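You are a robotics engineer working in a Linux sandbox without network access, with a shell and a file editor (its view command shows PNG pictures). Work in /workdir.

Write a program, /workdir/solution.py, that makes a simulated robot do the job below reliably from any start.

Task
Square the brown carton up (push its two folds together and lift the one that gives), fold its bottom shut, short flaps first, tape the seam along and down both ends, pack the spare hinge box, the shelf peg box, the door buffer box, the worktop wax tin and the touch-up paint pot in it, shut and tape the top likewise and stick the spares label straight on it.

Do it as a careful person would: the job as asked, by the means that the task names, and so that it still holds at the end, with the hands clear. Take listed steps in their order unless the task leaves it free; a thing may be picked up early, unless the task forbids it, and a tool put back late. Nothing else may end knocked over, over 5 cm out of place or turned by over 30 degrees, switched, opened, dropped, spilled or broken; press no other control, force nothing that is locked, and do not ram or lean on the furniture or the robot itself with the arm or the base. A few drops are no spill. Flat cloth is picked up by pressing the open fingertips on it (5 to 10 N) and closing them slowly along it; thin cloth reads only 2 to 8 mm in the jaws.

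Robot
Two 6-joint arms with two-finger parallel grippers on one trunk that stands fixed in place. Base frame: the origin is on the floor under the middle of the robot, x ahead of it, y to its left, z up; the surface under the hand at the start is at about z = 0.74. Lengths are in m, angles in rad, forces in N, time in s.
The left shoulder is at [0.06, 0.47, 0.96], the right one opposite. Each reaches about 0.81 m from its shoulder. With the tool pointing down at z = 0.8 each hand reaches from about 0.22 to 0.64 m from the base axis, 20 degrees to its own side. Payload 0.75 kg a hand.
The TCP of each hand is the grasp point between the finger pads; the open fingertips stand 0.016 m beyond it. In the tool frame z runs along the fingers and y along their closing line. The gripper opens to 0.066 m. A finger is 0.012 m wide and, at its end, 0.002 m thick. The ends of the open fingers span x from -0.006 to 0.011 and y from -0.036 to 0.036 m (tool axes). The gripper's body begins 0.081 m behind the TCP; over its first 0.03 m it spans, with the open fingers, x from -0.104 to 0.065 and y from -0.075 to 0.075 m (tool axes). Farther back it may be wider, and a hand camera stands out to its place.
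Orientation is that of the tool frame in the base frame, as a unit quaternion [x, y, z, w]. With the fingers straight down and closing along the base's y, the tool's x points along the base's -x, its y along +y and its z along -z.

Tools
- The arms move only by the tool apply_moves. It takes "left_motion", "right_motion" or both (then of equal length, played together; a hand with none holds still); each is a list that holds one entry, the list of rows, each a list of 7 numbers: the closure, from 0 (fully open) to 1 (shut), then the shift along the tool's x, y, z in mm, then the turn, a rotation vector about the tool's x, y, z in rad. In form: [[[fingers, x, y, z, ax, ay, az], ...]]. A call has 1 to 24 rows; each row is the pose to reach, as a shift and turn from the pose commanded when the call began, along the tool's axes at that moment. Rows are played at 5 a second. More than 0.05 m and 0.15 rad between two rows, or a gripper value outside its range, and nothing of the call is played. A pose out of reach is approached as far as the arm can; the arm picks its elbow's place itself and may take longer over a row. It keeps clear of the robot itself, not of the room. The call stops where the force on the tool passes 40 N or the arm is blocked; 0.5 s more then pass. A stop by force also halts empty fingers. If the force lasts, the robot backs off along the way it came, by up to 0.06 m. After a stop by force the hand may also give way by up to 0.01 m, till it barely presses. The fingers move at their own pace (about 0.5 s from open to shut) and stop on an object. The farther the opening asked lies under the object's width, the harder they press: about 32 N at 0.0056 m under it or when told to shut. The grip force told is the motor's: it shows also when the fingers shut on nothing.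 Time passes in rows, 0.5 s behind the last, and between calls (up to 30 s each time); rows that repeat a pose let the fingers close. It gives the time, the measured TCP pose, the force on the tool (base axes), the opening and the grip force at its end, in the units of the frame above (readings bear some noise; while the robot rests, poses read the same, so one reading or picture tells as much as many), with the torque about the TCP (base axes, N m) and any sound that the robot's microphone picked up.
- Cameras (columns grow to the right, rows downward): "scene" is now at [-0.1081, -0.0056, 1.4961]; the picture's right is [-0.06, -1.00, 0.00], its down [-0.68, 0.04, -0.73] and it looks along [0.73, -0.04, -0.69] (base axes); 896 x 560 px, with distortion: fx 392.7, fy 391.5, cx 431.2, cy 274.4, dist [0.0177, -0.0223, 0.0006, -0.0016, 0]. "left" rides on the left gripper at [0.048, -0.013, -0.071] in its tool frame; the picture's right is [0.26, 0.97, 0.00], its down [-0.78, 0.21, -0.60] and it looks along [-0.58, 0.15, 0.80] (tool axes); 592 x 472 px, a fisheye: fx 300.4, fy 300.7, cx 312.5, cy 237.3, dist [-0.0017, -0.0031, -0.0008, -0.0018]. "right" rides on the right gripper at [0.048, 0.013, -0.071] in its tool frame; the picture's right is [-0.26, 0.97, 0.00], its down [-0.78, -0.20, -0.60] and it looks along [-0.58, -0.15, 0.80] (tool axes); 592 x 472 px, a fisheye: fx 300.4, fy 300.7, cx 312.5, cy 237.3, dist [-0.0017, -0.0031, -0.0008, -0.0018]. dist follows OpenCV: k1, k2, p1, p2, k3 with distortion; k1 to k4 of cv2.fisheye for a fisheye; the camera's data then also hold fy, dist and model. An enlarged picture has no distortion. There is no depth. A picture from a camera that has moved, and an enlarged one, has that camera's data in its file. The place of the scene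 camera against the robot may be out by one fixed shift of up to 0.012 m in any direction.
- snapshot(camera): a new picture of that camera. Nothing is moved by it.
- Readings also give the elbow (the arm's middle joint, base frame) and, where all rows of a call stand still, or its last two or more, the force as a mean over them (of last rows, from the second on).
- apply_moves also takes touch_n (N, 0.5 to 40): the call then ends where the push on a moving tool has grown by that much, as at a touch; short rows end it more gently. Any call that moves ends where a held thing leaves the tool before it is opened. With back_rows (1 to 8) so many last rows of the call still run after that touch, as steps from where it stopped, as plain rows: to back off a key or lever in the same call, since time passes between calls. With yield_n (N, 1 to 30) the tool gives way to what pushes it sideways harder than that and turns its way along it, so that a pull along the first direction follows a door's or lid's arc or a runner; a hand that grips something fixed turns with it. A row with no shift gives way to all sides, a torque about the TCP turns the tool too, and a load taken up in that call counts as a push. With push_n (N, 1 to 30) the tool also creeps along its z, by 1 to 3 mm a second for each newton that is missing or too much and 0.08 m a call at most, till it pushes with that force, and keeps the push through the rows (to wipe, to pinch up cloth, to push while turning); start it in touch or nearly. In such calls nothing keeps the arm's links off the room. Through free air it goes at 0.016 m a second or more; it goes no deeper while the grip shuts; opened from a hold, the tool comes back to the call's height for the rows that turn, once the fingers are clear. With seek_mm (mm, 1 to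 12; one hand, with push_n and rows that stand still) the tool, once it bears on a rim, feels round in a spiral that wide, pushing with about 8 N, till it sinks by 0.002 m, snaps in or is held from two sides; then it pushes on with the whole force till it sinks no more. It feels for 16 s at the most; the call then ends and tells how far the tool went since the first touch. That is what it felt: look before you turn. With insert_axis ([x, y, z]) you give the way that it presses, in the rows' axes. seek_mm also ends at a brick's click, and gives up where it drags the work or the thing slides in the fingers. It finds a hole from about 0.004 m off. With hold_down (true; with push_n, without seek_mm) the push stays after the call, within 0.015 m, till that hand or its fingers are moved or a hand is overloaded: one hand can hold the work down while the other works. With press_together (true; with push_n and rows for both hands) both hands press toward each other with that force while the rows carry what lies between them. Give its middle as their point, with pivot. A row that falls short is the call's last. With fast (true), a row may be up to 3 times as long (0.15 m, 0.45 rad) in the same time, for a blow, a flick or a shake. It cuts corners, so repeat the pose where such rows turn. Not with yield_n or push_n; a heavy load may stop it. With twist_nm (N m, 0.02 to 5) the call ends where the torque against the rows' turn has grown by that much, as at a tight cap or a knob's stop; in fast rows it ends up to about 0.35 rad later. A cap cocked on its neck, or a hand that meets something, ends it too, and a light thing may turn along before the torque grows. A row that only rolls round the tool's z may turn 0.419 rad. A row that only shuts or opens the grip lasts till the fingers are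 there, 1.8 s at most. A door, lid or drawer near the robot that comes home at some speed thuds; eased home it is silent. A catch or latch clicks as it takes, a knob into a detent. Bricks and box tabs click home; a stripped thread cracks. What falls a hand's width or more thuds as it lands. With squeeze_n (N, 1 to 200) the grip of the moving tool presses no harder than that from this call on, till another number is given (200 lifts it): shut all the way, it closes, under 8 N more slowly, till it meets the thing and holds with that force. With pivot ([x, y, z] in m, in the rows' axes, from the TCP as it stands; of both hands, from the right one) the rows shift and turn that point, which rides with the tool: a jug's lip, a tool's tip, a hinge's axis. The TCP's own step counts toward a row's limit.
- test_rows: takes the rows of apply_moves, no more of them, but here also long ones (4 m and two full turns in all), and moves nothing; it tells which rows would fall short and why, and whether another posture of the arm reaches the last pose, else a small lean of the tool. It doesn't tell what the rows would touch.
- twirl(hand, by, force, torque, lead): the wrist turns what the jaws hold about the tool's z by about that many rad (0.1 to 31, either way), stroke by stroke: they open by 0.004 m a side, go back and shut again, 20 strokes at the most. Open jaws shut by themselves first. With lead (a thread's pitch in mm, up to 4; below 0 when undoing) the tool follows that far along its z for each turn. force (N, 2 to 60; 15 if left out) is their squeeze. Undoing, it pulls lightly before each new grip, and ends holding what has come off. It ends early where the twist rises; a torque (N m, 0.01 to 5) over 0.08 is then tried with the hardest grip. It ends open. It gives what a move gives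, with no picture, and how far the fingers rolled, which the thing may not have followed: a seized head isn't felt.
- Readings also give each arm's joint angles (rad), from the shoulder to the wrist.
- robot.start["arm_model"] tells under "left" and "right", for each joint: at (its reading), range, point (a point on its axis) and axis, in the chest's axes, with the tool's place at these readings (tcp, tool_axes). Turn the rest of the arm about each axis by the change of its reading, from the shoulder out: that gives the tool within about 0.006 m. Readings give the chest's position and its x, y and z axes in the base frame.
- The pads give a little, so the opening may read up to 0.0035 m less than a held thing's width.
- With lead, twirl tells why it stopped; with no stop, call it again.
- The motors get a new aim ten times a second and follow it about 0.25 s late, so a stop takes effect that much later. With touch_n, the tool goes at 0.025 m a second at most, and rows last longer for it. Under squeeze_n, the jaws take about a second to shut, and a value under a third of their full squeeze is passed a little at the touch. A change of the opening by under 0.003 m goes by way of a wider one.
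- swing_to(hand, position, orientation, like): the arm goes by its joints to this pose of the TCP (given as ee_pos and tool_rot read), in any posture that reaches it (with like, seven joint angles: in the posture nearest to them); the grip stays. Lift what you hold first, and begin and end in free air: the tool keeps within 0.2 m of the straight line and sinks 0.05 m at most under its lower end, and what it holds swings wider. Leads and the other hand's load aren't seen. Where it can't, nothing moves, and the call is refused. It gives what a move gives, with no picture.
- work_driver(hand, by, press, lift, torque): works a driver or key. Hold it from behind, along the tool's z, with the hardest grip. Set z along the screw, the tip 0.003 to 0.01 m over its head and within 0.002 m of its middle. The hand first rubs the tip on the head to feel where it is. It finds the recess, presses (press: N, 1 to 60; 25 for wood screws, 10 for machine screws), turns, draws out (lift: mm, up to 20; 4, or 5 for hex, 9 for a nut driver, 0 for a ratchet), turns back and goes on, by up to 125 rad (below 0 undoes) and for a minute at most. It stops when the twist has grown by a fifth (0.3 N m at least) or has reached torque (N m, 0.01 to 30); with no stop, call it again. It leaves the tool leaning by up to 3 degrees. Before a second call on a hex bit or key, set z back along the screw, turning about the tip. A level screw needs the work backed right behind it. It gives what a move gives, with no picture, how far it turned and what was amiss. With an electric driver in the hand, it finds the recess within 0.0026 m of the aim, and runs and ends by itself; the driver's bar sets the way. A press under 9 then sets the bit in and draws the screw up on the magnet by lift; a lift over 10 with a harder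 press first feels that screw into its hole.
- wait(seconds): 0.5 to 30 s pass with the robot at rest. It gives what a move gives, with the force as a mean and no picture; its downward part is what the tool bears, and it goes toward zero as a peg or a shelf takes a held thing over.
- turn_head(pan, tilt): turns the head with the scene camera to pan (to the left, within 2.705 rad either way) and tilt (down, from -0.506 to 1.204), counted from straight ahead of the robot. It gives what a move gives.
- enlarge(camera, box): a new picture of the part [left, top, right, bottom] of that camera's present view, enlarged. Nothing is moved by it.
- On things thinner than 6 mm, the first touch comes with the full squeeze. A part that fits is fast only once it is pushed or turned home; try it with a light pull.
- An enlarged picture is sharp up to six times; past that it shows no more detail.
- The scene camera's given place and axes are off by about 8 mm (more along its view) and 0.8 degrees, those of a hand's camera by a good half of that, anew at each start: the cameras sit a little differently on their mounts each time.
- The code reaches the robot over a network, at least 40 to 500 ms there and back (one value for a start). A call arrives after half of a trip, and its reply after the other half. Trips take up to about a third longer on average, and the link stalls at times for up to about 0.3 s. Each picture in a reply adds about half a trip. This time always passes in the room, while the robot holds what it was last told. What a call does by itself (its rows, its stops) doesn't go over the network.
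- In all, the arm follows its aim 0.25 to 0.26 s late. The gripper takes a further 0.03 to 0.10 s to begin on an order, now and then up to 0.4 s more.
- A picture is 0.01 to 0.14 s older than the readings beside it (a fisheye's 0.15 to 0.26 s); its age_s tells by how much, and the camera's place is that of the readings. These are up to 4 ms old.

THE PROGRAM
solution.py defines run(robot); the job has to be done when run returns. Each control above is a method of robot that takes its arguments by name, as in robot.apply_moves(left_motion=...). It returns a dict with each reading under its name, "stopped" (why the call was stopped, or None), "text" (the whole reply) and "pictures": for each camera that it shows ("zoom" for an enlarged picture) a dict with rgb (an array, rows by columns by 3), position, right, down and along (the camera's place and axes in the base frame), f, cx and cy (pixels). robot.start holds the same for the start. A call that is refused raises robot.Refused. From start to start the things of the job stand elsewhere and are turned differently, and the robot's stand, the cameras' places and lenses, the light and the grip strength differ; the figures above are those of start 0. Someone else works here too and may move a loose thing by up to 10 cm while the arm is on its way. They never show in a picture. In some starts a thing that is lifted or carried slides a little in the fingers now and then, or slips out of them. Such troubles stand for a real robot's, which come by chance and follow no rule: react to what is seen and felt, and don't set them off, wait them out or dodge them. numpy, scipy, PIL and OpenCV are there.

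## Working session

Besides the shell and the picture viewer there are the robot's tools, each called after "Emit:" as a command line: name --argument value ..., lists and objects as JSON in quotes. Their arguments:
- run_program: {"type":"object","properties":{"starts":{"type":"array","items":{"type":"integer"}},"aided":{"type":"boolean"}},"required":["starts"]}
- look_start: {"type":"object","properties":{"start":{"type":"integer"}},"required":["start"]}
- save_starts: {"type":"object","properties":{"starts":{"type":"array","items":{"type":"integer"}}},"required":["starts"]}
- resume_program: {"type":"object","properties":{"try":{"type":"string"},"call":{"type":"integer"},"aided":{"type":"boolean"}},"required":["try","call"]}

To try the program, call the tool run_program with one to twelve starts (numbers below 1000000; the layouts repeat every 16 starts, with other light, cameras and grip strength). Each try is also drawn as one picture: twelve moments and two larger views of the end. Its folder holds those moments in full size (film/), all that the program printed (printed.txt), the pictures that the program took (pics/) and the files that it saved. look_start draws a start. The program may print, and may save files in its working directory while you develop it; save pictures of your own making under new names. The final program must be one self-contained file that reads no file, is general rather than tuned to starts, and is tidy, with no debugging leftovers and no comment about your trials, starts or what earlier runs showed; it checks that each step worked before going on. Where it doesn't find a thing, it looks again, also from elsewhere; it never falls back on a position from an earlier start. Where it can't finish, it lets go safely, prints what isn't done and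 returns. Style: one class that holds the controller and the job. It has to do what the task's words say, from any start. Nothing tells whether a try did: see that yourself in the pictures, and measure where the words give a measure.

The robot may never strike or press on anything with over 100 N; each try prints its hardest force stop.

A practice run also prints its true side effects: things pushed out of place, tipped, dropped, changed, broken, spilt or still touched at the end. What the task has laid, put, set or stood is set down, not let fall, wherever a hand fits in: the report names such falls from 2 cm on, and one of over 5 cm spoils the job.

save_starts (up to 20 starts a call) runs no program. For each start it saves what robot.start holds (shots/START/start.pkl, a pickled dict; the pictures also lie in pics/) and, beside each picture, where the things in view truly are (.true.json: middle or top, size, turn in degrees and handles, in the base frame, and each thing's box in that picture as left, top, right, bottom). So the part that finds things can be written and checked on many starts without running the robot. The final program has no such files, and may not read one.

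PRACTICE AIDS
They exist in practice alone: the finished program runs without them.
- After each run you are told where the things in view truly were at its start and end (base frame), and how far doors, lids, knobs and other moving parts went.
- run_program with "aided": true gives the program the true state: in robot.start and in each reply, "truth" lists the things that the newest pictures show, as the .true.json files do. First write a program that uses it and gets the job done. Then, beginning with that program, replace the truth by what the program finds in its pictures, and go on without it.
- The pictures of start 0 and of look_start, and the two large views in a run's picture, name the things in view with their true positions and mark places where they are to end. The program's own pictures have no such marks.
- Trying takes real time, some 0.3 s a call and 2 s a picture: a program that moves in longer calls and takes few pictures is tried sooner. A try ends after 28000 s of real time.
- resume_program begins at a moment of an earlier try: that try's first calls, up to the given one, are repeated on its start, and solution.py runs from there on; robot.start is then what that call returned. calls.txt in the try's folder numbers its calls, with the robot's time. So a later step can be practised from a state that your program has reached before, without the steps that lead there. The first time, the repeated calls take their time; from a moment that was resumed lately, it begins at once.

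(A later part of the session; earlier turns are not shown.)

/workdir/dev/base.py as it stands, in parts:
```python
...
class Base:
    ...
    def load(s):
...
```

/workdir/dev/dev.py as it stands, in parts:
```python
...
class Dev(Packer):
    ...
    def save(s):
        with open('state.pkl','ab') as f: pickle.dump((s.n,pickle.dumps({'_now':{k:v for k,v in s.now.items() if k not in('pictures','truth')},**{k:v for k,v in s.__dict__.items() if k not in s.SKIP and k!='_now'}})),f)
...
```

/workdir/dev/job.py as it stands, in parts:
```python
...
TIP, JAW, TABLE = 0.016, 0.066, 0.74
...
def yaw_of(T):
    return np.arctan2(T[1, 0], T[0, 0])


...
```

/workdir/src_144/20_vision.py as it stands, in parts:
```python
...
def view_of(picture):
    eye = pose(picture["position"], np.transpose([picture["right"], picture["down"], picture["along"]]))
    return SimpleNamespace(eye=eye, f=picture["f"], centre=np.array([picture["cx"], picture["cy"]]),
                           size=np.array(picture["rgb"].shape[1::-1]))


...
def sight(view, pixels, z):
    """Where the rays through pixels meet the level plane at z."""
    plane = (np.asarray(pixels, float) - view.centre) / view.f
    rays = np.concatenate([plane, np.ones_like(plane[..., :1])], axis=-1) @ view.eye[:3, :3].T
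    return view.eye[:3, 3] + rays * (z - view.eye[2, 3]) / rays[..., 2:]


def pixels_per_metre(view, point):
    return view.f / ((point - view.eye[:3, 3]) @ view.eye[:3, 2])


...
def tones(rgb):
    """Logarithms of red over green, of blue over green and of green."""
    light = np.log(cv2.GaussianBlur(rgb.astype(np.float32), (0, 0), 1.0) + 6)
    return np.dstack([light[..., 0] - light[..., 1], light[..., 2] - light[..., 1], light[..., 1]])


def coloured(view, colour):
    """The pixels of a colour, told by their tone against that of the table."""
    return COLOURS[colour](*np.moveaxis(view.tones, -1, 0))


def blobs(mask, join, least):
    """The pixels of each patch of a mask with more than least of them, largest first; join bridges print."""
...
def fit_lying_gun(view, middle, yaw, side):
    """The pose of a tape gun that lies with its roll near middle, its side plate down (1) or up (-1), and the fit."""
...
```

View /workdir/runs/145_start89/film.png

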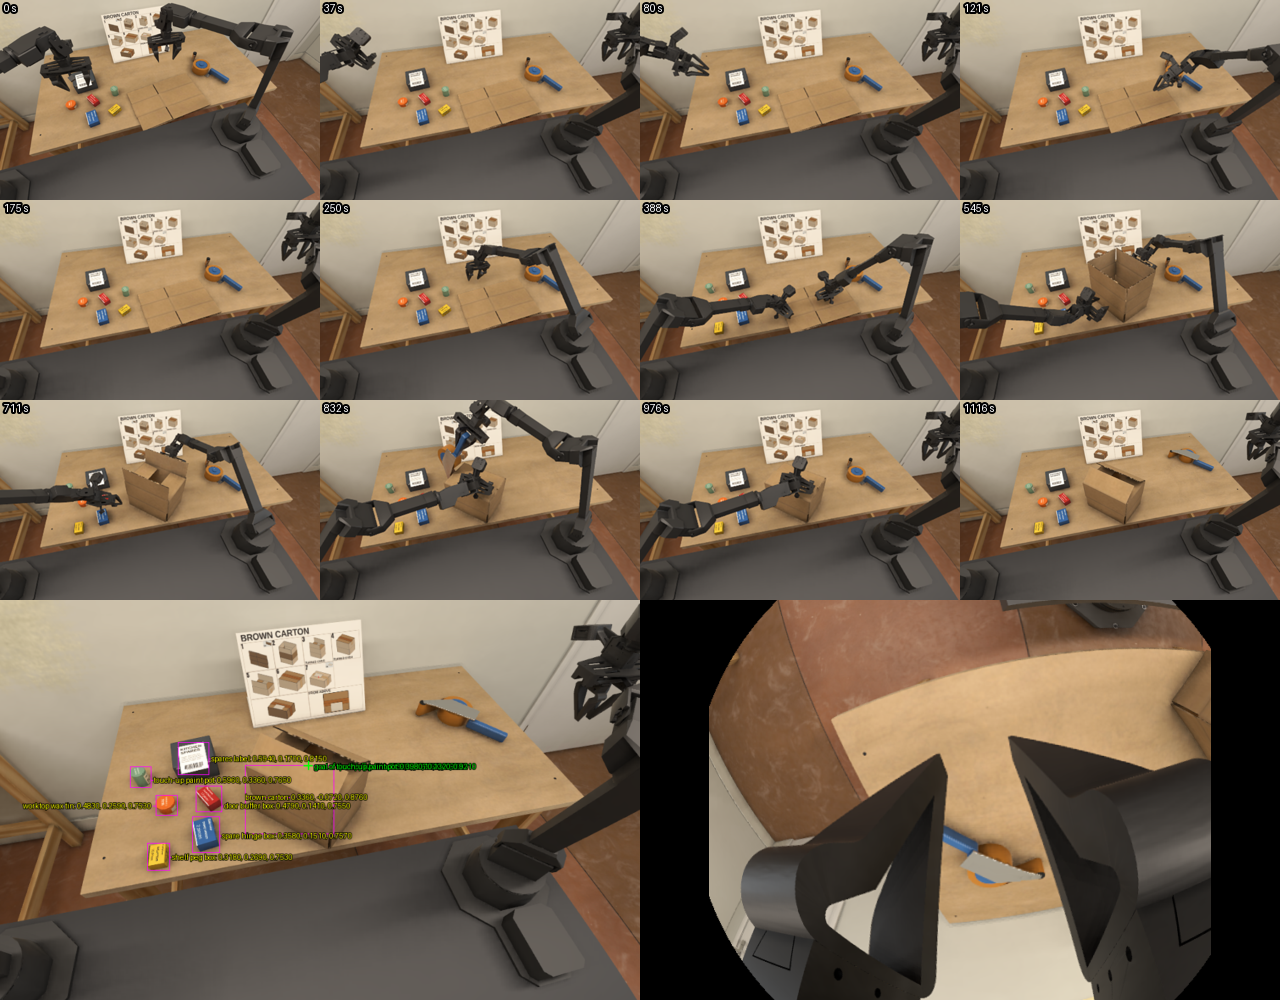

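```bash
cd /workdir; ls runs/145_start89/pics | grep png | awk -F_ '$1>=400' | tr '\n' ' '; cat dev/mo.py; sed -n 400,520p runs/145_start89/calls.txt | awk '{printf "%s:%s:%s ", $1,$2,substr($4,1,3)}'; ls runs/145_start89
```

```text
400_zoom.png 415_zoom.png 422_zoom.png 432_zoom.png 437_zoom.png 442_zoom.png 448_zoom.png 449_zoom.png 451_zoom.png 461_zoom.png 462_zoom.png 465_zoom.png 472_zoom.png 475_zoom.png 476_zoom.png 481_zoom.png 484_zoom.png 487_zoom.png 516_zoom.png 517_zoom.png 518_zoom.png 519_zoom.png 520_zoom.png 521_zoom.png 522_zoom.png 523_zoom.png 524_zoom.png 525_zoom.png 531_zoom.png 536_zoom.png 542_zoom.png 543_zoom.png 544_zoom.png 566_zoom.png 567_zoom.png 569_zoom.png 578_zoom.png 579_zoom.png 580_zoom.png 586_zoom.png 587_zoom.png 588_zoom.png 589_zoom.png 590_zoom.png 591_zoom.png 592_zoom.png 593_zoom.png 594_zoom.png 604_zoom.png 613_zoom.png 619_zoom.png 624_zoom.png 630_zoom.png 631_zoom.png 632_zoom.png 634_zoom.png 635_zoom.png 637_zoom.png 638_zoom.png import cv2,glob,numpy as np,sys
# mo.py cols w  run:n run:n ... : montage of overlays (o<n>.jpg) or, with z<k>, of the k-th zoom picture
cols,w=int(sys.argv[1]),int(sys.argv[2]); h=w*5//8; out=[]
for a in sys.argv[3:]:
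    r,ns=a.split(':'); d=glob.glob(f'/workdir/runs/{r.replace("s","_start")}')[0]
    for n in ns.split(','):
        if n[0]=='z': f=sorted(glob.glob(d+'/pics/*zoom.png'),key=lambda f:int(f.split('/')[-1].split('_')[0]))[int(n[1:])]
        elif n[0]=='p': f=glob.glob(d+f'/pics/{int(n[1:]):03d}_*.png')[0]
        elif n[0]=='f': f=sorted(glob.glob(d+'/film/*'))[int(n[1:])]
        else: f=f'{d}/o{int(n):04d}.jpg'
        i=(255*(cv2.imread(f)/255.)**0.8).astype(np.uint8); k=min(w/i.shape[1],h/i.shape[0]); i=cv2.resize(i,None,fx=k,fy=k,interpolation=cv2.INTER_AREA)[:h,:w]
        b=np.zeros((h,w,3),np.uint8); b[:i.shape[0],:i.shape[1]]=i; cv2.putText(b,f'{r}:{n}',(4,16),0,0.5,(0,255,255),2); out.append(b)
out+=[0*out[0]]*(-len(out)%cols)
cv2.imwrite('/workdir/tmp/m.png',np.vstack([np.hstack(out[i:i+cols]) for i in range(0,len(out),cols)]))
400:760.7:app 401:760.8:enl 402:762.9:app 403:764.3:app 404:766.5:app 405:770.2:app 406:771.0:app 407:772.3:app 408:774.1:app 409:776.7:app 410:777.5:app 411:777.6:enl 412:777.8:enl 413:783.3:app 414:784.1:app 415:784.2:enl 416:786.3:app 417:787.9:app 418:790.1:app 419:795.6:app 420:797.2:app 421:797.3:enl 422:800.1:app 423:800.9:app 424:801.0:enl 425:801.5:enl 426:804.3:app 427:805.1:app 428:806.2:app 429:807.6:app 430:807.7:enl 431:813.0:app 432:817.4:app 433:817.5:enl 434:822.7:app 435:827.1:app 436:827.2:enl 437:832.5:app 438:836.9:app 439:838.1:app 440:842.9:app 441:845.0:app 442:850.4:app 443:851.8:app 444:853.7:app 445:854.9:app 446:856.1:app 447:856.9:app 448:858.9:app 449:860.1:app 450:861.3:app 451:862.1:app 452:864.0:app 453:865.2:app 454:867.0:app 455:868.3:app 456:870.1:app 457:875.5:app 458:877.9:app 459:880.2:app 460:881.6:swi 461:886.0:app 462:886.1:enl 463:886.3:enl 464:886.5:enl 465:886.8:enl 466:887.0:enl 467:887.2:enl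 468:887.4:enl 469:887.6:enl 470:888.6:enl 471:888.8:enl 472:894.6:app 473:897.0:app 474:898.0:app 475:898.9:app 476:903.6:app 477:903.7:enl 478:909.0:app 479:910.8:app 480:912.4:app 481:913.6:app 482:913.7:enl 483:916.1:app 484:917.5:app 485:919.4:app 486:924.4:app 487:924.5:enl 488:925.3:enl 489:926.3:enl 490:930.6:app 491:932.6:app 492:934.2:app 493:939.6:app 494:941.1:app 495:944.1:app 496:944.9:app 497:949.5:app 498:950.7:app 499:953.3:app 500:954.1:app 501:959.5:app 502:960.7:app 503:962.2:app 504:963.4:app 505:968.8:app 506:970.3:app 507:971.5:app 508:972.9:app 509:975.9:app 510:976.0:enl 511:976.2:enl 512:982.3:app 513:982.5:enl 514:984.6:app 515:986.2:app 516:988.5:app 517:991.6:app 518:992.4:app 519:993.6:app 520:995.5:app calls.txt
film
film.png
pics
printed.txt
solution.py
```

```bash
cd /workdir; cat src/40_eyes.py
```

```text
    # ---- looking ----

    def look(self, middle, half):
        """An enlarged view of what lies within half of a point."""
        correction = nudge(self.camera_error, WORK)
        whole = SimpleNamespace(**{**vars(self.scene), "eye": correction @ self.scene.eye})
        middle = np.asarray(middle, float)
        size = np.minimum(half * pixels_per_metre(whole, middle) * np.array([1, 0.8]), np.divide(whole.size, 2))
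        centre = np.clip(project(whole, middle), size, whole.size - size)
        box = np.r_[centre - size, centre + size].round().astype(int).tolist()
        picture = self.call("enlarge", camera="scene", box=box)["pictures"]["zoom"]
        view = view_of(picture)
        view.eye, view.rgb, view.fields = correction @ view.eye, picture["rgb"], {}
        view.tones = tones(view.rgb) - self.table_tones
        solid = cv2.morphologyEx(coloured(view, "dark").astype(np.uint8), cv2.MORPH_OPEN, np.ones((9, 9)))
        view.hidden = cv2.dilate(solid, np.ones((9, 9))) > 0
        return view

    def park(self, *hands):
        for hand in hands or HANDS:
            if np.linalg.norm(self.aim[hand][:3, 3] - PARKS[hand]) > 0.01:
                self.travel(hand, tool(PARKS[hand], -Z, Y))

    def face(self, pan):
        self.call("turn_head", pan=pan, tilt=TILT)
        picture = self.call("snapshot", camera="scene")["pictures"]["scene"]
        self.scene = view_of(picture)
        return picture["rgb"]

    def face_table(self):
        self.things["leaflet"] = (pose([0.85, -0.3, 0.9]), np.array([0.27, 0.4, 0.2]))
        self.things["unseen"] = (pose([0.5, 0, TABLE]), np.array([0.5, 1, 0.08]))
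        self.park()
        spots = np.mgrid[0.35:0.55:0.01, -0.5:0.3:0.01, TABLE:1].reshape(3, -1).T
        self.table_tones = np.median(sample(tones(self.face(PAN)), project(self.scene, spots)), axis=0)

    def showing(self, hand, low, high, least_dip):
        """A free pose, between two heights, in which the camera sees both fingertips, if there is one."""
        side, eye = 1 if hand == "left" else -1, self.scene.eye[:3, 3]
        for _ in range(3000):
            x, y, z, dip, yaw, roll = self.rng.uniform([self.edge + 0.04, -0.15, low, least_dip, -120, -120],
                                                       [0.55, self.left_edge - 0.05 if side > 0 else 0.6, high, 90, 30, 120])
            T = tip([x, side * y, z], dipped(heading(rad(side * yaw)), dip), heading(rad(side * yaw + 90)))
            T = resting(turned(T, T[:3, 2], rad(roll), T[:3, 3]), z)
            room, track = best_track(hand, [shift(T, 0.05 * Z), T])
            stretched = low > TABLE or np.linalg.norm(T[:3, 3] - SHOULDER[hand]) > 0.38
            if room > 0.3 and stretched and self.clearances(hand, track, 0)[:, 1:].min() > 0.025:
                middles, radii = arm_balls(hand, track[-1:], hand_balls(0)[4:])
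                rays = np.array([unit(end - eye) for end in finger_ends(T)])
                apart = np.linalg.norm(np.cross(middles[0, :, None] - eye, rays), axis=-1) - radii[:, None]
                if apart.min() > 0.012 and (middles[0, :, 2] - radii).min() > TABLE + 0.012:
                    return T

    def calibrate(self, count, touch):
        """Show the fingertips to the camera, in the air or on the table, and find its errors and those of the joints."""
        for k, hand in enumerate(HANDS):
            self.grip(0, hand)
            shown = sum(arm == k for arm, _ in self.touches) if touch else 0
            for _ in range(2 * count):
                T = self.showing(hand, *((TABLE, TABLE, 65) if touch else (0.85, 1.02, 15))) if shown < count else None
                if T is None:
                    break
                self.travel(hand, [shift(T, 0.05 * Z), T] if touch else T)
                with suppress(Trouble):
                    if touch and self.touch_table(hand, T):
                        self.touches.append((k, self.joints(hand) - self.offset[hand]))
                view = self.look(T[:3, 3], 0.11)
                marks = finger_marks(view, self.at(hand), self.gap(hand))
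                view = SimpleNamespace(eye=inverse(nudge(self.camera_error, WORK)) @ view.eye, f=view.f, centre=view.centre)
                self.sightings += [(k, self.joints(hand) - self.offset[hand], view, *mark) for mark in marks]
                if touch:
                    self.go(hand, shift(T, 0.05 * Z))
                shown += bool(marks)
            self.park(hand)
        errors, misfit = fit_errors(self.sightings, self.touches)
        if misfit > 0.002 or len(self.sightings) < 20:
            raise Trouble("the arms and the camera do not agree")
        self.camera_error = errors[12:]
        for hand, offset in zip(HANDS, errors.reshape(3, 6)):
            self.offset[hand], self.q[hand] = offset, self.q[hand] + offset - self.offset[hand]
            self.aim[hand] = forward(hand, self.q[hand])

    def refine_calibration(self):
        self.calibrate(3, True)
        self.survey()

    def touch_table(self, hand, T):
        """Lower the fingertips in small steps till they meet the table."""
        self.go(hand, shift(T, 0.01 * Z), step=0.015)
        free = self.now[hand + "_ft_force"][2]
        for depth in (-0.005, 0, 0.004, 0.009, 0.014):
            self.go(hand, shift(T, -depth * Z), step=0.0025)
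            if self.now[hand + "_ft_force"][2] > free + 10 or depth > 0 and self.lag(hand)[2] > 0.003:
                return True
        return False

    def survey(self):
        """Find everything on the table; what the carton now hides counts as standing where it was last seen."""
        self.park()
        if self.carton.height is None:
            self.find_furniture()
        finders = {name: partial(self.find_good, name) for name in GOODS if name not in self.packed}
        for name, find in {**finders, "label feeder": self.find_label, "tape gun": self.find_gun}.items():
            with suppress(Trouble if name in self.things or self.carton.height else ()):
                find()
        if min(self.bend(LEFT), self.bend(RIGHT)) > 40:
            self.find_folded_carton()
        else:
            self.find_carton([150 if self.carton.height else 0] * 4)
        self.things.pop("unseen", None)

    def find_furniture(self):
        """The table's near and left edges, and the leaflet that leans at its back."""
        view = self.look([0.5, -0.1, TABLE], 0.7)
        spots = np.mgrid[0.2:0.42:0.002, -0.6:0.3:0.01, TABLE:1].transpose(1, 2, 3, 0)[:, :, 0]
        wood = (np.abs(sample(view.tones, project(view, spots))) < [0.12, 0.15, 0.2]).all(axis=-1)
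        self.edge = np.median(spots[np.cumsum(wood - 0.5, axis=0).argmin(axis=0), 0, 0])
        spots = np.mgrid[0.36:0.75:0.01, 0.335:0.55:0.005, TABLE:1].transpose(1, 2, 3, 0)[:, :, 0]
        strips = np.median(sample(view.tones, project(view, spots)), axis=0)
        self.left_edge = spots[0, np.argmax(np.r_[np.abs(strips[3:] - strips[:-3]).max(axis=1), 1] > 0.06), 1] + 0.01
        feet = [sight(view, pixels, TABLE) for pixels in blobs(coloured(view, "white"), 3, 300)]
        feet = [p[(p[:, 0] > 0.4) & (p[:, 0] < 0.85) & (np.abs(p[:, 1] + 0.25) < 0.45)] for p in feet]
        feet = [p for p in feet if len(p) > 300 and np.ptp(p[:, 1]) > 0.22]
        if feet:
            points = min(feet, key=lambda p: p[:, 0].min())
            depths = {yaw: points @ heading(yaw) for yaw in rad(np.arange(-40, 41))}
            yaw = max(depths, key=lambda yaw: (depths[yaw] < depths[yaw].min() + 0.015).sum())
            local = put(inverse(flat([0, 0, 0], yaw)), points[depths[yaw] < depths[yaw].min() + 0.02])
            foot = along(flat([0, 0, TABLE], yaw), [local[:, 0].min(), (local[:, 1].min() + local[:, 1].max()) / 2, 0])
            leaning = foot @ nudge(np.r_[0, 0, 0, rad(20) * Y])
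            self.things["leaflet"] = (along(leaning, [0.1, 0, 0.15]), np.array([0.1, np.ptp(local[:, 1]) / 2 + 0.005, 0.16]))

    def patches(self, colour, z, around=-0.12):
        """The places on the table, and off the leaflet, where a colour shows at some height."""
        view = self.look([0.48, around, TABLE], 0.66)
        least = (0.012 * pixels_per_metre(view, WORK)) ** 2
        places = [sight(view, pixels.mean(axis=0), z) for pixels in blobs(coloured(view, colour), 3, least)]
        places = [p for p in places if self.edge - 0.03 < p[0] < 0.8 and -0.9 < p[1] < 0.6]
        return [p for p in places if box_distance(*self.things["leaflet"], p) > 0][:4]

    def search(self, name, colour, z, fit, half):
        """Look for a thing where it was last seen, then at each patch of its colour, then with the arms away and the head turned."""

        def places():
            if name in self.things:
                yield self.things[name][0][:3, 3]
            yield from self.patches(colour, z)
            self.park()
            for pan, around in ((PAN + 0.5, 0.2), (PAN - 0.4, -0.45)):
                self.face(pan)
                yield from self.patches(colour, z, around)

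        scene = self.scene
        try:
            for place in places():
                view = self.look(place, half)
                scale = pixels_per_metre(view, place)
                for join in (0.005, 0.03):
                    for pixels in blobs(coloured(view, colour), join * scale, (0.015 * scale) ** 2)[:3]:
                        found = fit(view, pixels, sight(view, pixels.mean(axis=0), z))
                        if found is not None:
                            return found
        finally:
            if self.scene is not scene:
                self.face(PAN)
        raise Trouble(f"the {name} is not to be seen")

    def check_place(self, name, colour, points, half):
        """See that nobody has moved a thing, unless it has been found again just where it was last in doubt."""
        middle = points.mean(axis=0)
        if np.linalg.norm(middle - self.doubted) > 0.004 and not still_there(self.look(middle, half), colour, points):
            self.doubted = middle
            raise Trouble(f"the {name} has moved")

    def find_good(self, name):
        colour, size, is_round = GOODS[name]
        solid = drum(size[0], size[2]) if is_round else block(size)

        def fit(view, pixels, middle):
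            whole, best, least = with_print(view, pixels, pixels_per_metre(view, middle)), None, 0.003
            banded = [(with_band(view, whole, middle), [0, 1, 2])] if is_round else []
            for seen, order in [(whole, [0, 1, 2]), *banded, (whole, [0, 2, 1]), (whole, [1, 2, 0])]:
                corners, upright = solid[:, order], is_round and order[2] == 2
                starts = [flat([*middle[:2], TABLE + size[order[2]] / 2], k * np.pi / 4) for k in range(1 if upright else 4)]
                T, misfit = fit_outline([(view, np.eye(4), seen, corners)], starts, LEVEL_DOUBT)
                if misfit < least:
                    best, least = SimpleNamespace(T=T, size=size[order], corners=corners, round=upright), misfit - 0.001
                if least < 0.0003:
                    break
            return best

        good = self.goods[name] = self.search(name, colour, TABLE + size[2] / 2, fit, 0.13)
        self.things[name] = (good.T, good.size / 2)
        return good

    def find_label(self):
        """The label on its feeder; its x axis points into the feeder."""

        def fit(view, pixels, middle):
            starts = [flat(middle, yaw) for yaw in (-0.5, 0, 0.5)]
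            T, misfit = fit_outline([(view, np.eye(4), pixels, block(LABEL))], starts, LEVEL_DOUBT)
            return flat(T[:3, 3], wrap(yaw_of(T), np.pi)) if misfit < 0.003 else None

        self.label = self.search("label feeder", "white", TABLE + 0.075, fit, 0.15)
        self.things["label feeder"] = (along(self.label, [0.0145, 0, -0.037]), np.array([0.0715, 0.06, 0.039]))

    def find_gun(self):
        def fit(view, _, middle):
            blue = blobs(coloured(view, "bluish"), 2, (0.025 * pixels_per_metre(view, middle)) ** 2)
            ahead = [middle - sight(view, part.mean(axis=0), middle[2]) for part in blue]
            fits = [fit_lying_gun(view, middle, np.arctan2(way[1], way[0]) - 0.1 * side, side)
                    for way in ahead if 0.075 < np.linalg.norm(way) < 0.22 for side in (1, -1)]
            G, score = max(fits, key=lambda pair: pair[1], default=(None, 0))
            return G if score > 0.31 else None

        self.gun = self.search("tape gun", "tape", TABLE + 0.029, fit, 0.24)
        if self.gun_home is None:
            self.gun_home = self.gun
        self.note_gun()

    def note_gun(self):
        for name, (middle, half) in GUN_PARTS.items():
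            self.things[name] = (along(self.gun, middle), np.array(half))
```

```bash
cd /workdir; python3 dev/mo.py 4 400 145s89:p448,p449,p451,p461,p462,p465,p472,p475,p476,p481,p484,p487,p566,p567,p569,p578,p579,p580,p586,p592,p593,p594,p637,p638
```

```text
(no output)
```

View /workdir/tmp/m.png

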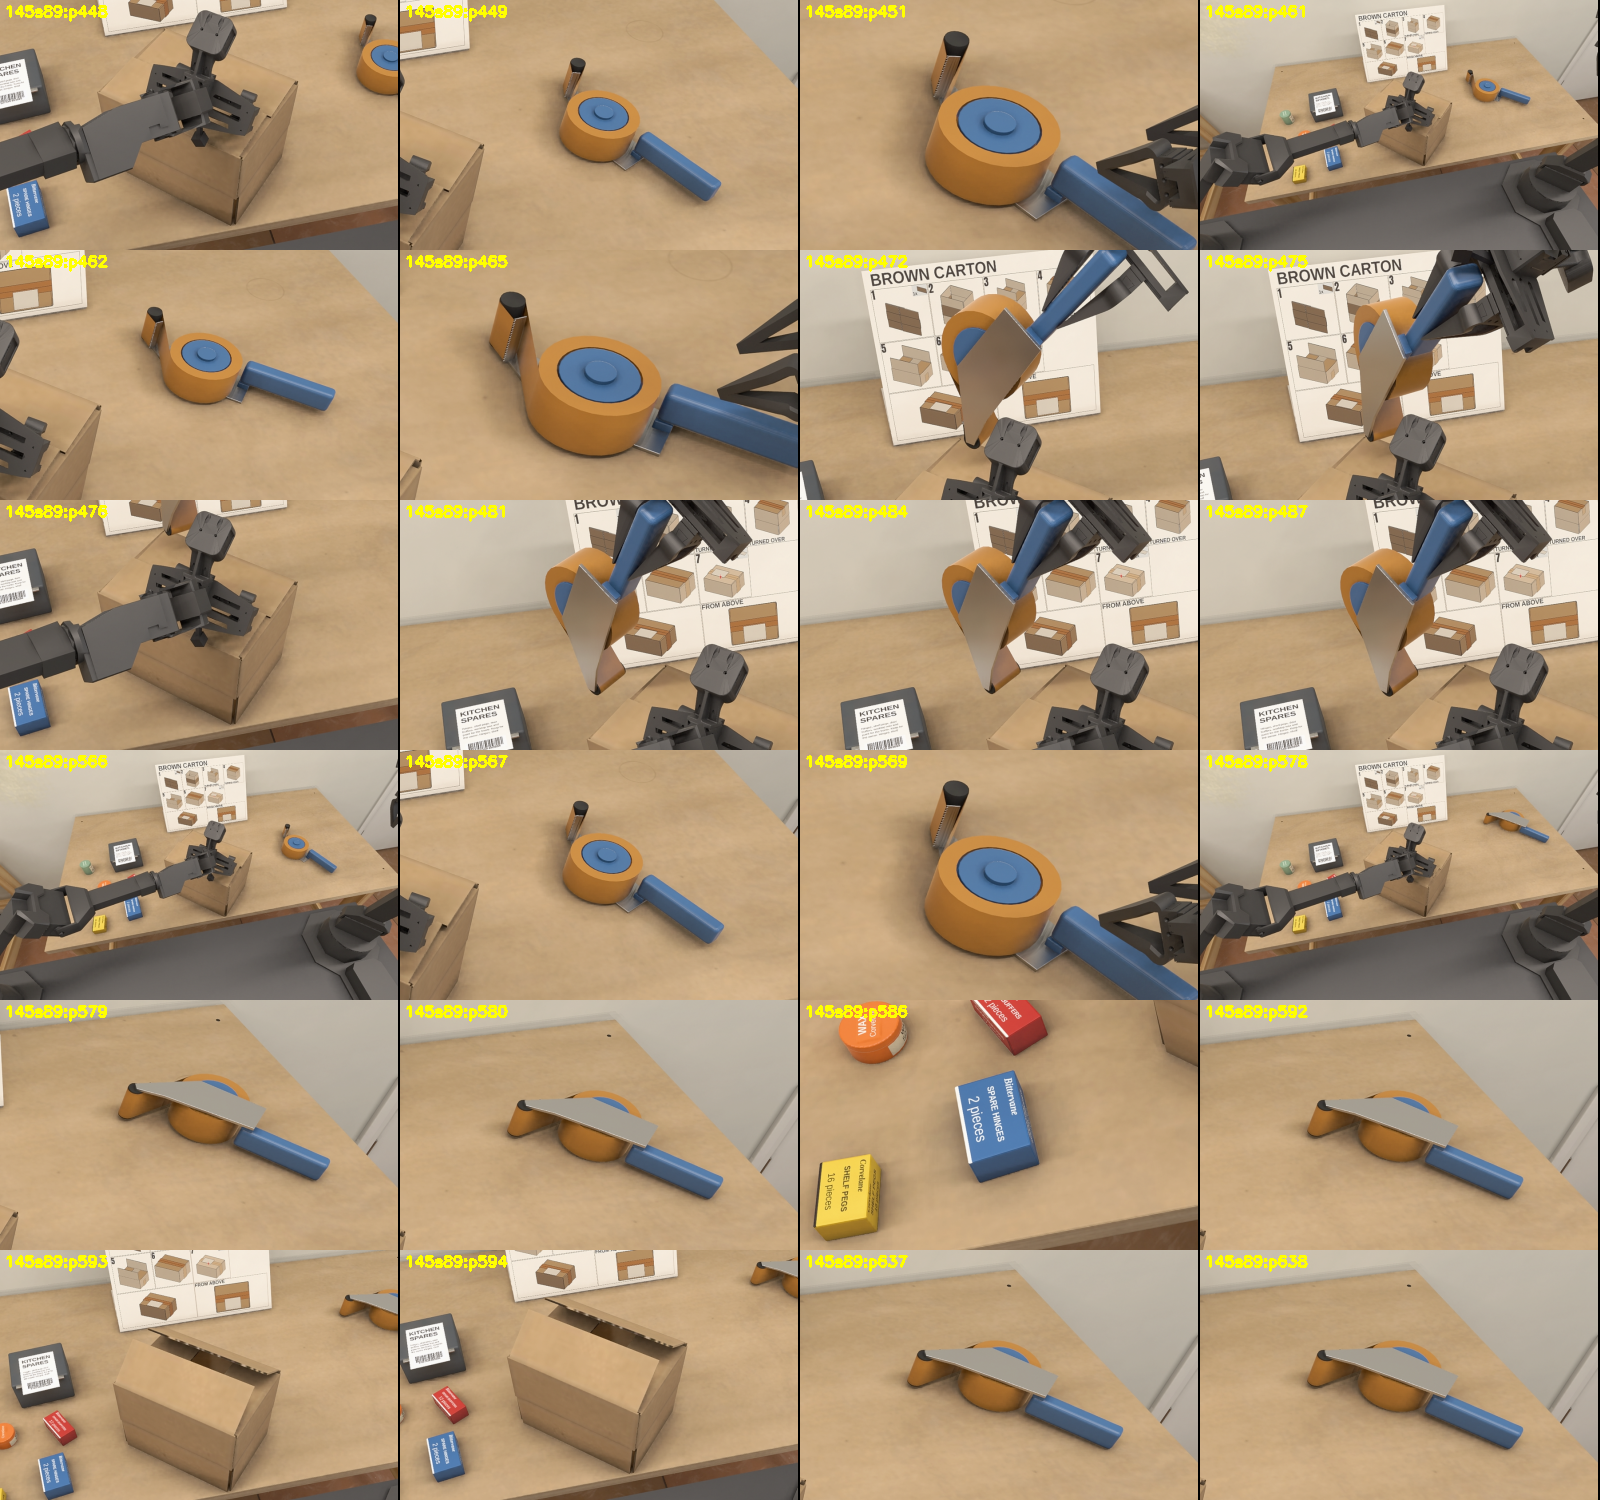

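```bash
cd /workdir; cat dev/fake.py; cat /tmp/b4.py; cat dev/st.py; cat runs/145_start89/pics/638_zoom.json; sed -n 1,60p src/20_vision.py
```

```text
"""offline: a Dev whose arms are where they are aimed, for finding coding errors"""
import sys; sys.path.insert(0,'/workdir/dev')
from st import *
import dev
def fake(run,n,gap=None):
    p=Dev.__new__(Dev); p.__dict__.update(vars(load(run,n))); p.now=p._now; p.n=n
    p.call=lambda name,**k:{**p.now,'stopped':None,'text':''}
    p.joints=lambda h:p.q[h]; p.save=lambda:0
    if gap: p.gap=lambda h:gap(p,h)
    return p
import sys; sys.path.insert(0,'/workdir/dev')
from fake import *
import re
for run in (55,60,63,48):
    n=int(re.findall(r'== see_gun  \[(\d+)\]',open(f'/workdir/runs/142_start{run}/log.txt').read())[0])
    p=fake(f'142_start{run}',n,lambda p,h:0.02); home=p.gun_home; print(run,home[:2,3],np.degrees(yaw_of(home)).round())
    p.return_gun(); p.park()
    p.check_place=lambda *a:0
    p.gun=home@nudge(np.r_[-0.002 * Z, np.pi * dipped(X, -2)]); p.note_gun(); L=[p.gun,home]
    def fg(): p.gun=L.pop(0) if L else home; p.note_gun()
    p.find_gun=fg; p.see_gun=lambda:0
    try: p.fetch_gun(); print('fetched')
    except Trouble as e: print(e)
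    try: p.take_gun(); print(np.degrees(np.arcsin(-p.held['right'].way_back[-1][2,2]))); p.return_gun()
    except Trouble as e: print(e)
import sys,glob,pickle; sys.path.insert(0,'/workdir/dev')
from dev import *
def load(run,n=None):
    st={}
    with open(glob.glob(f'/workdir/runs/{run}*/state.pkl')[0],'rb') as fh:
        while True:
            try: k,v=pickle.load(fh); st[k]=v
            except Exception: break
    return (lambda n: SimpleNamespace(**pickle.loads(st[n]))) if n is None else SimpleNamespace(**pickle.loads(st[n]))
def views(run):
    d=glob.glob(f'/workdir/runs/{run}*')[0]; out={}
    pics=[(json.load(open(j)),j[:-5]+'.png') for j in sorted(glob.glob(d+'/pics/*zoom.json'),key=lambda f:int(f.split('/')[-1].split('_')[0]))]; k=0
    with open(d+'/views.pkl','rb') as fh:
        while True:
            try: v=pickle.load(fh)
            except Exception: break
            while abs(pics[k][0]['f']-v.f)>0.06 or abs(pics[k][0]['cx']-v.centre[0])>0.06 or abs(pics[k][0]['cy']-v.centre[1])>0.06: k+=1
            v.file=pics[k][1]; k+=1; out[v.n]=v
    return out
def fill(v):
    v.rgb=cv2.imread(v.file)[...,::-1].copy(); v.fields={}; v.tones=tones(v.rgb)-v.table
    solid=cv2.morphologyEx(coloured(v,"dark").astype(np.uint8),cv2.MORPH_OPEN,np.ones((9,9))); v.hidden=cv2.dilate(solid,np.ones((9,9)))>0
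    return v
def packer(run,n):
    p=Packer.__new__(Packer); p.__dict__.update(vars(load(run,n))); return p
{"position": [-0.1199, -0.0194, 1.4825], "right": [-0.218, -0.9759, 0.0], "down": [-0.7639, 0.1707, -0.6223], "along": [0.6073, -0.1357, -0.7828], "f": 1677.8, "cx": -323.5, "cy": 730.5, "age_s": 0.101}

# ---- pictures ----

def view_of(picture):
    eye = pose(picture["position"], np.transpose([picture["right"], picture["down"], picture["along"]]))
    return SimpleNamespace(eye=eye, f=picture["f"], centre=np.array([picture["cx"], picture["cy"]]),
                           size=np.array(picture["rgb"].shape[1::-1]))


def project(view, points):
    local = (points - view.eye[:3, 3]) @ view.eye[:3, :3]
    return local[..., :2] / local[..., 2:] * view.f + view.centre


def sight(view, pixels, z):
    """Where the rays through pixels meet the level plane at z."""
    plane = (np.asarray(pixels, float) - view.centre) / view.f
    rays = np.concatenate([plane, np.ones_like(plane[..., :1])], axis=-1) @ view.eye[:3, :3].T
    return view.eye[:3, 3] + rays * (z - view.eye[2, 3]) / rays[..., 2:]


def pixels_per_metre(view, point):
    return view.f / ((point - view.eye[:3, 3]) @ view.eye[:3, 2])


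def sample(image, pixels):
    """The values of an image at pixels; zero outside it."""
    cols, rows = np.moveaxis(np.round(pixels).astype(int), -1, 0)
    inside = (cols >= 0) & (rows >= 0) & (cols < image.shape[1]) & (rows < image.shape[0])
    values = image[rows * inside, cols * inside]
    return values * (inside if image.ndim == 2 else inside[..., None])


def tones(rgb):
    """Logarithms of red over green, of blue over green and of green."""
    light = np.log(cv2.GaussianBlur(rgb.astype(np.float32), (0, 0), 1.0) + 6)
    return np.dstack([light[..., 0] - light[..., 1], light[..., 2] - light[..., 1], light[..., 1]])


def coloured(view, colour):
    """The pixels of a colour, told by their tone against that of the table."""
    return COLOURS[colour](*np.moveaxis(view.tones, -1, 0))


def blobs(mask, join, least):
    """The pixels of each patch of a mask with more than least of them, largest first; join bridges print."""
    mask = cv2.morphologyEx(mask.astype(np.uint8), cv2.MORPH_OPEN, np.ones((2, 2), np.uint8), anchor=(1, 1))
    size = int(join) + 1
    _, labels = cv2.connectedComponents(cv2.dilate(mask, np.ones((size, size), np.uint8)))
    counts = np.bincount(labels[mask > 0], minlength=1)
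    return [np.argwhere((labels == k) & (mask > 0))[:, ::-1] - 0.5 for k in np.argsort(-counts) if counts[k] > least]


def with_print(view, pixels, scale):
    """The pixels of a coloured thing with its white stripes and its shaded rim."""
    apart = np.ones(view.size[::-1], np.uint8)
    apart[tuple(pixels.astype(int).T[::-1])] = 0
    apart = cv2.distanceTransform(apart, cv2.DIST_L2, 3) / scale
    rim = (apart < 0.001) & (np.hypot(view.tones[..., 0], view.tones[..., 1]) > 0.25)
```

```bash
cd /workdir; cat src/10_geom.py
```

```text
class Trouble(Exception):
    """A step did not work."""


class NoRoom(Trouble):
    """No way was found to do a step; nothing has moved."""


class Slip(Trouble):
    """What a hand held has left it."""


# ---- poses (4 x 4 matrices) ----

def unit(v):
    return np.asarray(v, float) / np.linalg.norm(v)


def heading(yaw):
    return np.array([np.cos(yaw), np.sin(yaw), 0.0])


def wrap(angle, period=2 * np.pi):
    return (angle + period / 2) % period - period / 2


def pose(place, axes=np.eye(3)):
    T = np.eye(4)
    T[:3, :3], T[:3, 3] = axes, place
    return T


def flat(place, yaw):
    return pose(place, Rotation.from_rotvec(yaw * Z).as_matrix())


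def yaw_of(T):
    return np.arctan2(T[1, 0], T[0, 0])


def tool(place, fingers, closing):
    """The tool with its TCP at place, from the way the fingers point and close."""
    z = unit(fingers)
    y = unit(closing - z * (closing @ z))
    return pose(place, np.column_stack([np.cross(y, z), y, z]))


def tip(place, fingers, closing, side=0.0):
    """Likewise with the fingertips at place, or the one that stands side off the middle."""
    return along(tool(place, fingers, closing), [0, side, -TIP])


def dipped(level, dip):
    """A level direction, dipped by so many degrees."""
    return np.cos(rad(dip)) * level - np.sin(rad(dip)) * Z


def shift(T, by):
    return pose(T[:3, 3] + by, T[:3, :3])


def along(T, by):
    return shift(T, T[:3, :3] @ np.asarray(by, float))


def turned(T, axis, angle, about):
    R = Rotation.from_rotvec(axis * angle).as_matrix()
    return pose(about + R @ (T[:3, 3] - about), R @ T[:3, :3])


def nudge(change, about=np.zeros(3)):
    """The motion by a shift and a turn about a point, six numbers in all."""
    R = Rotation.from_rotvec(change[3:]).as_matrix()
    return pose(about + change[:3] - R @ about, R)


def put(T, points):
    return np.asarray(points, float) @ T[:3, :3].T + T[:3, 3]


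def inverse(T):
    return np.linalg.inv(T)


def turn_between(A, B):
    return Rotation.from_matrix(B[:3, :3] @ A[:3, :3].T).as_rotvec()


def between(A, B, t):
    R = Rotation.from_rotvec(turn_between(A, B) * t).as_matrix()
    return pose(A[:3, 3] * (1 - t) + B[:3, 3] * t, R @ A[:3, :3])


def steps(A, B, step, turn):
    far = np.linalg.norm(A[:3, 3] - B[:3, 3]) / step
    return max(1, int(np.ceil(max(far, np.linalg.norm(turn_between(A, B)) / turn) - 1e-6)))


def box_distance(T, half, points):
    out = np.abs((points - T[:3, 3]) @ T[:3, :3]) - half
    return np.linalg.norm(np.maximum(out, 0), axis=-1) + np.minimum(out.max(axis=-1), 0)


# ---- arm kinematics ----

def links(hand, q):
    """Elbow, wrist, forearm axes and tool axes for one or many sets of joint angles."""
    q = np.asarray(q)
    upper = Rotation.from_euler("ZY", q[..., :2]).as_matrix()
    fore = Rotation.from_euler("ZY", np.stack([q[..., 0], q[..., 1] + q[..., 2] - np.pi / 2], -1)).as_matrix()
    elbow = SHOULDER[hand] + upper @ [0.06, 0, 0.3]
    axes = fore @ Rotation.from_euler("XYX", q[..., 3:]).as_matrix() @ FLANGE
    return elbow, elbow + FORE * fore[..., 0], fore, axes


def forward(hand, q):
    _, wrist, _, axes = links(hand, q)
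    return pose(wrist + HAND * axes[:, 2], axes)


def postures(hand, T):
    """The two sets of joint angles that give a tool pose; none if it is too far."""
    w = T[:3, 3] - HAND * T[:3, 2] - SHOULDER[hand]
    d = np.linalg.norm(w)
    if not 0.05 < d < UPPER + FORE - 1e-4:
        return []
    q0 = np.arctan2(w[1], w[0])
    q1 = np.arccos(w[2] / d) - np.arccos((UPPER ** 2 + d * d - FORE ** 2) / (2 * UPPER * d)) - CRANK
    q2 = np.pi - np.arccos((UPPER ** 2 + FORE ** 2 - d * d) / (2 * UPPER * FORE)) + CRANK
    c0, s0, c, s = np.cos(q0), np.sin(q0), np.sin(q1 + q2), -np.cos(q1 + q2)
    M = np.array([[c0 * c, s0 * c, -s], [-s0, c0, 0], [c0 * s, s0 * s, c]]) @ T[:3, :3] @ FLANGE.T
    bend = np.arccos(np.clip(M[0, 0], -1, 1))
    return [np.array([q0, q1, q2, np.arctan2(k * M[1, 0], -k * M[2, 0]), k * bend,
                      np.arctan2(k * M[0, 1], k * M[0, 2])]) for k in (1, -1)]


def nearest_posture(hand, T, q):
    """The posture for a tool pose with the wrist bent the same way as in q, if there is one."""
    return (postures(hand, T) or [None, None])[int(q[4] < 0)]


def leeway(q):
    """How far a posture is from the joints' ends and from the stretched arm, in rad."""
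    return min((q - Q_MIN).min(), (Q_MAX - q).min(), q[2] - CRANK - 0.2)


def follow(hand, path, q):
    """The postures along a path of poses, from q on, and their least leeway."""
    track, least = [q], leeway(q)
    for A, B in zip(path, path[1:]):
        n = steps(A, B, 0.04, 0.15)
        for i in range(1, n + 1):
            q = nearest_posture(hand, between(A, B, i / n) if i < n else B, track[-1])
            if q is None:
                return -9.0, np.array(track)
            least = min(least, leeway(q), 0.9 - np.abs(q - track[-1]).max())
            track.append(q)
    return least, np.array(track)


def best_track(hand, path):
    tracks = [follow(hand, path, q) for q in postures(hand, path[0])]
    return max(tracks, key=lambda t: t[0], default=(-9.0, None))


def levers(hand, q, point):
    """Rows that turn a force at point into the torque on each joint."""
    elbow, wrist, fore, axes = links(hand, q)
    pitch = fore[:, 1] * np.cos(q[3]) + fore[:, 2] * np.sin(q[3])
    pivots = np.array([SHOULDER[hand], SHOULDER[hand], elbow, wrist, wrist, wrist])
    return np.cross([Z, fore[:, 1], fore[:, 1], fore[:, 0], pitch, axes[:, 2]], point - pivots)


def sag(hand, q):
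    """How far the arm's own weight bends each joint."""
    elbow, wrist, _, axes = links(hand, q)
    out = heading(q[0])
    e, w = (elbow - SHOULDER[hand]) @ out, (wrist - SHOULDER[hand]) @ out
    p = w + HAND * axes[:, 2] @ out
    lift = levers(hand, q, wrist + HAND * axes[:, 2])[:, 2]
    return np.array([0, 0.0195 * w + 0.022 * e + 0.0136 * p, 0.021 * (w - e) + 0.008 * (p - e),
                     -0.044 * lift[3], -0.025 * lift[4], 0])


def hand_balls(closure):
    """The gripper as balls (x, y, z, radius) in the tool frame."""
    g = JAW / 2 * (1 - closure)
    pairs = [(0.002, g + 0.002, 0.009, 0.007), (0.002, g + 0.007, -0.012, 0.012), (0, g + 0.012, -0.035, 0.018),
             (0, g + 0.014, -0.062, 0.024), (0, 0.047, -0.108, 0.031)]
    middle = [(0, 0, -0.11, 0.036), (0.05, 0, -0.08, 0.017), (-0.05, 0, -0.125, 0.022), (-0.083, 0, -0.108, 0.03),
              (0, 0, -0.155, 0.036), (0, 0, -HAND, 0.042)]
    return np.array([(x, k * y, z, r) for x, y, z, r in pairs for k in (1, -1)] + middle)


def finger_ends(T, gap=JAW):
    return put(T, np.vstack([(FINGER[:4] + gap / 2 * Y) * [1, side, 1] for side in (1, -1)]))


def resting(T, z, gap=JAW):
    """A tool pose raised or lowered till its fingertips reach down to z."""
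    return shift(T, (z - finger_ends(T, gap)[:, 2].min()) * Z)


def arm_balls(hand, q, balls):
    """Middles and radii of the arm's balls for many postures, given those that ride with the tool."""
    elbow, wrist, _, axes = links(hand, q)
    riding = wrist[:, None] + (balls[:, :3] + HAND * Z) @ axes.transpose(0, 2, 1)
    fore = elbow[:, None] + np.array([0, 0.2, 0.4, 0.6, 0.8])[:, None] * (wrist - elbow)[:, None]
    return np.concatenate([riding, fore], axis=1), np.r_[balls[:, 3], 0.055, 0.045, 0.04, 0.04, 0.04]
```

```bash
cd /workdir; ls runs | grep -E '^14[0-4]' | tr '\n' ' '; grep -n "def fit_lying_gun" -A22 src/20_vision.py; cat /tmp/sw.py; cat > /tmp/g89.py <<'E'
import sys; sys.path.insert(0,'/workdir/dev')
from fake import *
def tview(run,n):
    d=f'/workdir/runs/{run}/pics/{n:03d}_zoom'; j=json.load(open(d+'.json')); j['rgb']=cv2.imread(d+'.png')[...,::-1].copy()
    v=view_of(j); v.rgb=j['rgb']; v.fields={}; t=tones(v.rgb); v.tones=t-np.median(t.reshape(-1,3),axis=0); v.hidden=np.zeros(t.shape[:2],bool); return v
if __name__=='__main__':
  for n in (449,462,567,638):
    v=tview('145_start89',n); px=blobs(coloured(v,'tape'),5,300)[0]; middle=sight(v,px.mean(axis=0),TABLE+0.029)
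    blue = blobs(coloured(v, "bluish"), 2, (0.025 * pixels_per_metre(v, middle)) ** 2)
    ahead = [middle - sight(v, part.mean(axis=0), middle[2]) for part in blue]
    fits = [fit_lying_gun(v, middle, np.arctan2(way[1], way[0]) - 0.1 * side, side) for way in ahead if 0.075 < np.linalg.norm(way) < 0.22 for side in (1, -1)]
    G,s=max(fits,key=lambda p:p[1]); print(n,G[:3,3].round(3),np.degrees(yaw_of(G)).round(),G[2,2].round(2),round(s,2)); np.save(f'/tmp/G{n}.npy',G)
E
OMP_NUM_THREADS=1 python3 /tmp/g89.py
```

```text
140_start32 140_start33 140_start34 140_start35 140_start36 140_start37 140_start39 140_start41 140_start43 140_start44 140_start45 140_start47 141_start32 141_start34 141_start36 142_start48 142_start50 142_start52 142_start54 142_start55 142_start56 142_start57 142_start58 142_start60 142_start61 142_start62 142_start63 143_start55 143_start63 144_start65 144_start67 144_start68 144_start69 144_start71 144_start72 144_start75 144_start76 144_start78 144_start79 120:def fit_lying_gun(view, middle, yaw, side):
121-    """The pose of a tape gun that lies with its roll near middle, its side plate down (1) or up (-1), and the fit."""
122-    lie = np.eye(4) if side > 0 else nudge(np.r_[-0.002 * Z, np.pi * dipped(X, -2)])
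123-    hub, roll = (drum(diameter, 0)[:36] + ROLL + side * 0.025 * Z for diameter in (0.072, 0.106))
124-    handle = block([0.124, 0.02, 0])[[0, 2, 6, 4]] + HANDLE + side * 0.014 * Z
125-    lines = put(lie, rims([hub[::2], roll[::2], handle] if side > 0 else [GUN_PLATE, handle]) - ROLL * [1, 1, 0])
126-    row, fit = fit_edges(view, lambda rows: carton_points(lines, rows, TABLE + 0.029), [*middle[:2], yaw, np.pi / 2],
127-                         [0.06, 0.06, 0.6, 1e-4], 6000)
128-    G = along(flat([*row[:2], TABLE + 0.029], row[2]) @ lie, -ROLL * [1, 1, 0])
129-    blue = [sample(coloured(view, "bluish"), project(view, put(G, (rims([part])[:, 0] + part.mean(axis=0)) / 2))).mean()
130-            for part in (handle, hub)]
131-    return G, fit * (blue[0] > 0.4 and (blue[1] > 0.7) == (side > 0))
132-
133-
134-def edge_field(view, blur):
135-    """Nearness to an edge, faint or strong, as harmonics of the edge's direction."""
136-    if not view.fields:
137-        light = np.log(cv2.GaussianBlur(view.rgb.astype(np.float32), (0, 0), 1.1) + 10)
138-        slope = cv2.Sobel(light, -1, 1, 0) + 1j * cv2.Sobel(light, -1, 0, 1)
139-        twice = (slope ** 2).sum(axis=-1).astype(np.complex64)
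140-        power = np.abs(twice) + 1e-9
141-        twice /= power
142-        weight = power / (cv2.dilate(power, np.ones((5, 5))) + 12 * np.median(power)) * ~view.hidden
import sys; sys.path.insert(0,'/workdir/dev')
from fake import *
import re,time,traceback,copy
RUNS=['142_start48','144_start65','142_start50','144_start67','144_start68','144_start69','142_start54','144_start71','144_start72','142_start57','142_start58','144_start75','144_start76','142_start61','144_start78','144_start79']
rng=np.random.default_rng(int(sys.argv[1])); low={}
def jit(place,yaw,w):
    d=rng.normal(size=2); d*=w*rng.uniform(0.5,1)/np.linalg.norm(d); return np.array([place[0]+d[0],place[1]+d[1],yaw+rng.uniform(-6*w,6*w),rad(rng.uniform(84,93))])
for rep in range(int(sys.argv[2])):
  for run in RUNS:
    n=int(re.findall(r'== see_gun  \[(\d+)\]',open(f'/workdir/runs/{run}/log.txt').read())[0])
    p=fake(run,n,lambda p,h:0.02); grip=p.held['right'].grip; p.pass_through=lambda h,c:(p.command(h,c[-1],np.zeros(3)),True)[1]
    p.cramped=False; T,h=p.things['leaflet']; p.things['leaflet']=(along(along(T,[-0.1,0,-0.13])@nudge(np.r_[0,0,0,rad(20)*Y]),[0.1,0,0.15]),np.array([0.1,h[1],0.16]))
    p.return_gun(); p.park(); p.check_place=lambda *a:0; p.see_carton=lambda *a,**k:p.note_carton()
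    p.find_carton=lambda *a:(p.note_carton(),p.park()); p.find_gun=p.find_label=p.follow_gun=lambda:0; p.see_gun=lambda:p.note_grip(grip); p.is_taped=lambda:(p.park(),True)[1]
    p.roll_tape=lambda *a:(Packer.roll_tape(p,*a),'rip')[1]
    def ch(hand,paths,closure=None,without=(),near=0.02):
        try: r=Packer.choose(p,hand,paths,closure,without,near)
        except NoRoom:
            sc=[p.rate(hand,x,closure,without,near) for x in paths]; i=int(np.argmax(sc)); room,tr=best_track(hand,paths[i]); p.why=f'{i}/{len(paths)} room {max(best_track(hand,x)[0] for x in paths):.2f}'
            if sc[i]>-1:
                c=p.clearances(hand,tr,closure,('table',*without)); names=['table']+[n for n in p.things if n not in without]+['shoulder','other']; p.why+=f" {names[c.min(axis=0).argmin()]} {c.min()*1000:.0f} at {c.min(axis=1).argmin()}/{len(c)}"
            raise
        room,tr=best_track(hand,r); g=p.clearances(hand,tr,closure,('table',*without)).min()
        k=(tag,sys._getframe(1).f_code.co_name,hand); low.setdefault(k,[]).append((room,g,run[-2:])); return r
    p.choose=ch
    S2=(WORK+0.015*Y,WORK_YAW+rad(5)); S3=((max(0.4,p.edge+0.11),-0.195),rad(10)); S4=((0.42,-0.13),0); S1=(WORK,WORK_YAW)
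    o=lambda:rng.uniform(-49,-30); z=lambda:rng.uniform(-3,3)
    def lab():
        p.lay_label()
        for x in (0.06,0.01,0.104): p.dab(p.on_label(x),True)
    def sq(): p.carton.row[3]=rad(rng.uniform(42,70)); p.carton.row[:2]+=WIDTH*(heading(WORK_YAW+np.pi/2)-heading(WORK_YAW+p.carton.row[3]))[:2]; p.note_carton(); p.square()
    for tag,h,site,w,up,fn in (('sq',INVERTED,S1,0.012,[0,0,0,0],sq),('shI',INVERTED,S1,0.025,[z(),z(),z(),z()],p.shut_short_flaps),
        ('loI',INVERTED,S1,0.012,[88,z(),88,z()],lambda:(p.shut_long_flaps(),p.tape_seam(),p.slide(*S3))),
        ('turn',INVERTED,S3,0.012,[90]*4,p.turn_over),('spr',UPRIGHT,S3,0.02,[0]*4,p.spread_long_flaps),('sl',UPRIGHT,S3,0.02,[0,o(),0,o()],lambda:p.slide(*S1)),
        ('shU',UPRIGHT,S1,0.025,[z(),o(),z(),o()],lambda:(p.shut_short_flaps(),p.slide(*S2))),('loU',UPRIGHT,S2,0.012,[88,o(),88,o()],lambda:(p.shut_long_flaps(),p.tape_seam(),p.slide(*S4))),
        ('lab',UPRIGHT,S4,0.012,[90]*4,lab)):
        if len(sys.argv)>3 and tag not in sys.argv[3:]: continue
        p.carton=SimpleNamespace(row=jit(*site,w),height=h,upper=rad(up),lower=rad([0.0 if h==INVERTED else 90.0]*4)); p.note_carton(); r=p.carton.row.copy()
        keep=copy.deepcopy({k:getattr(p,k) for k in 'q aim sent lead push held load nose things closure'.split()})
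        try: fn(); p.park()
        except Trouble as e:
            print(run[-2:],tag,((r[:2]-site[0][:2])*1000).round(),np.degrees([r[2]-site[1],r[3]]).round(),np.round(up),str(e)[:40],p.__dict__.pop('why',''),[f'{t.name}' for t in traceback.extract_tb(e.__traceback__)][1:5],flush=True)
        p.__dict__.update(keep)
pickle.dump(low,open(f'/tmp/low{sys.argv[1]}.pkl','wb'))
449 [ 0.522 -0.588  0.769] 23.0 1.0 0.53
462 [ 0.577 -0.59   0.769] 47.0 1.0 0.53
567 [ 0.512 -0.6    0.769] 23.0 1.0 0.53
638 [ 0.626 -0.713  0.769] 40.0 1.0 0.0
```

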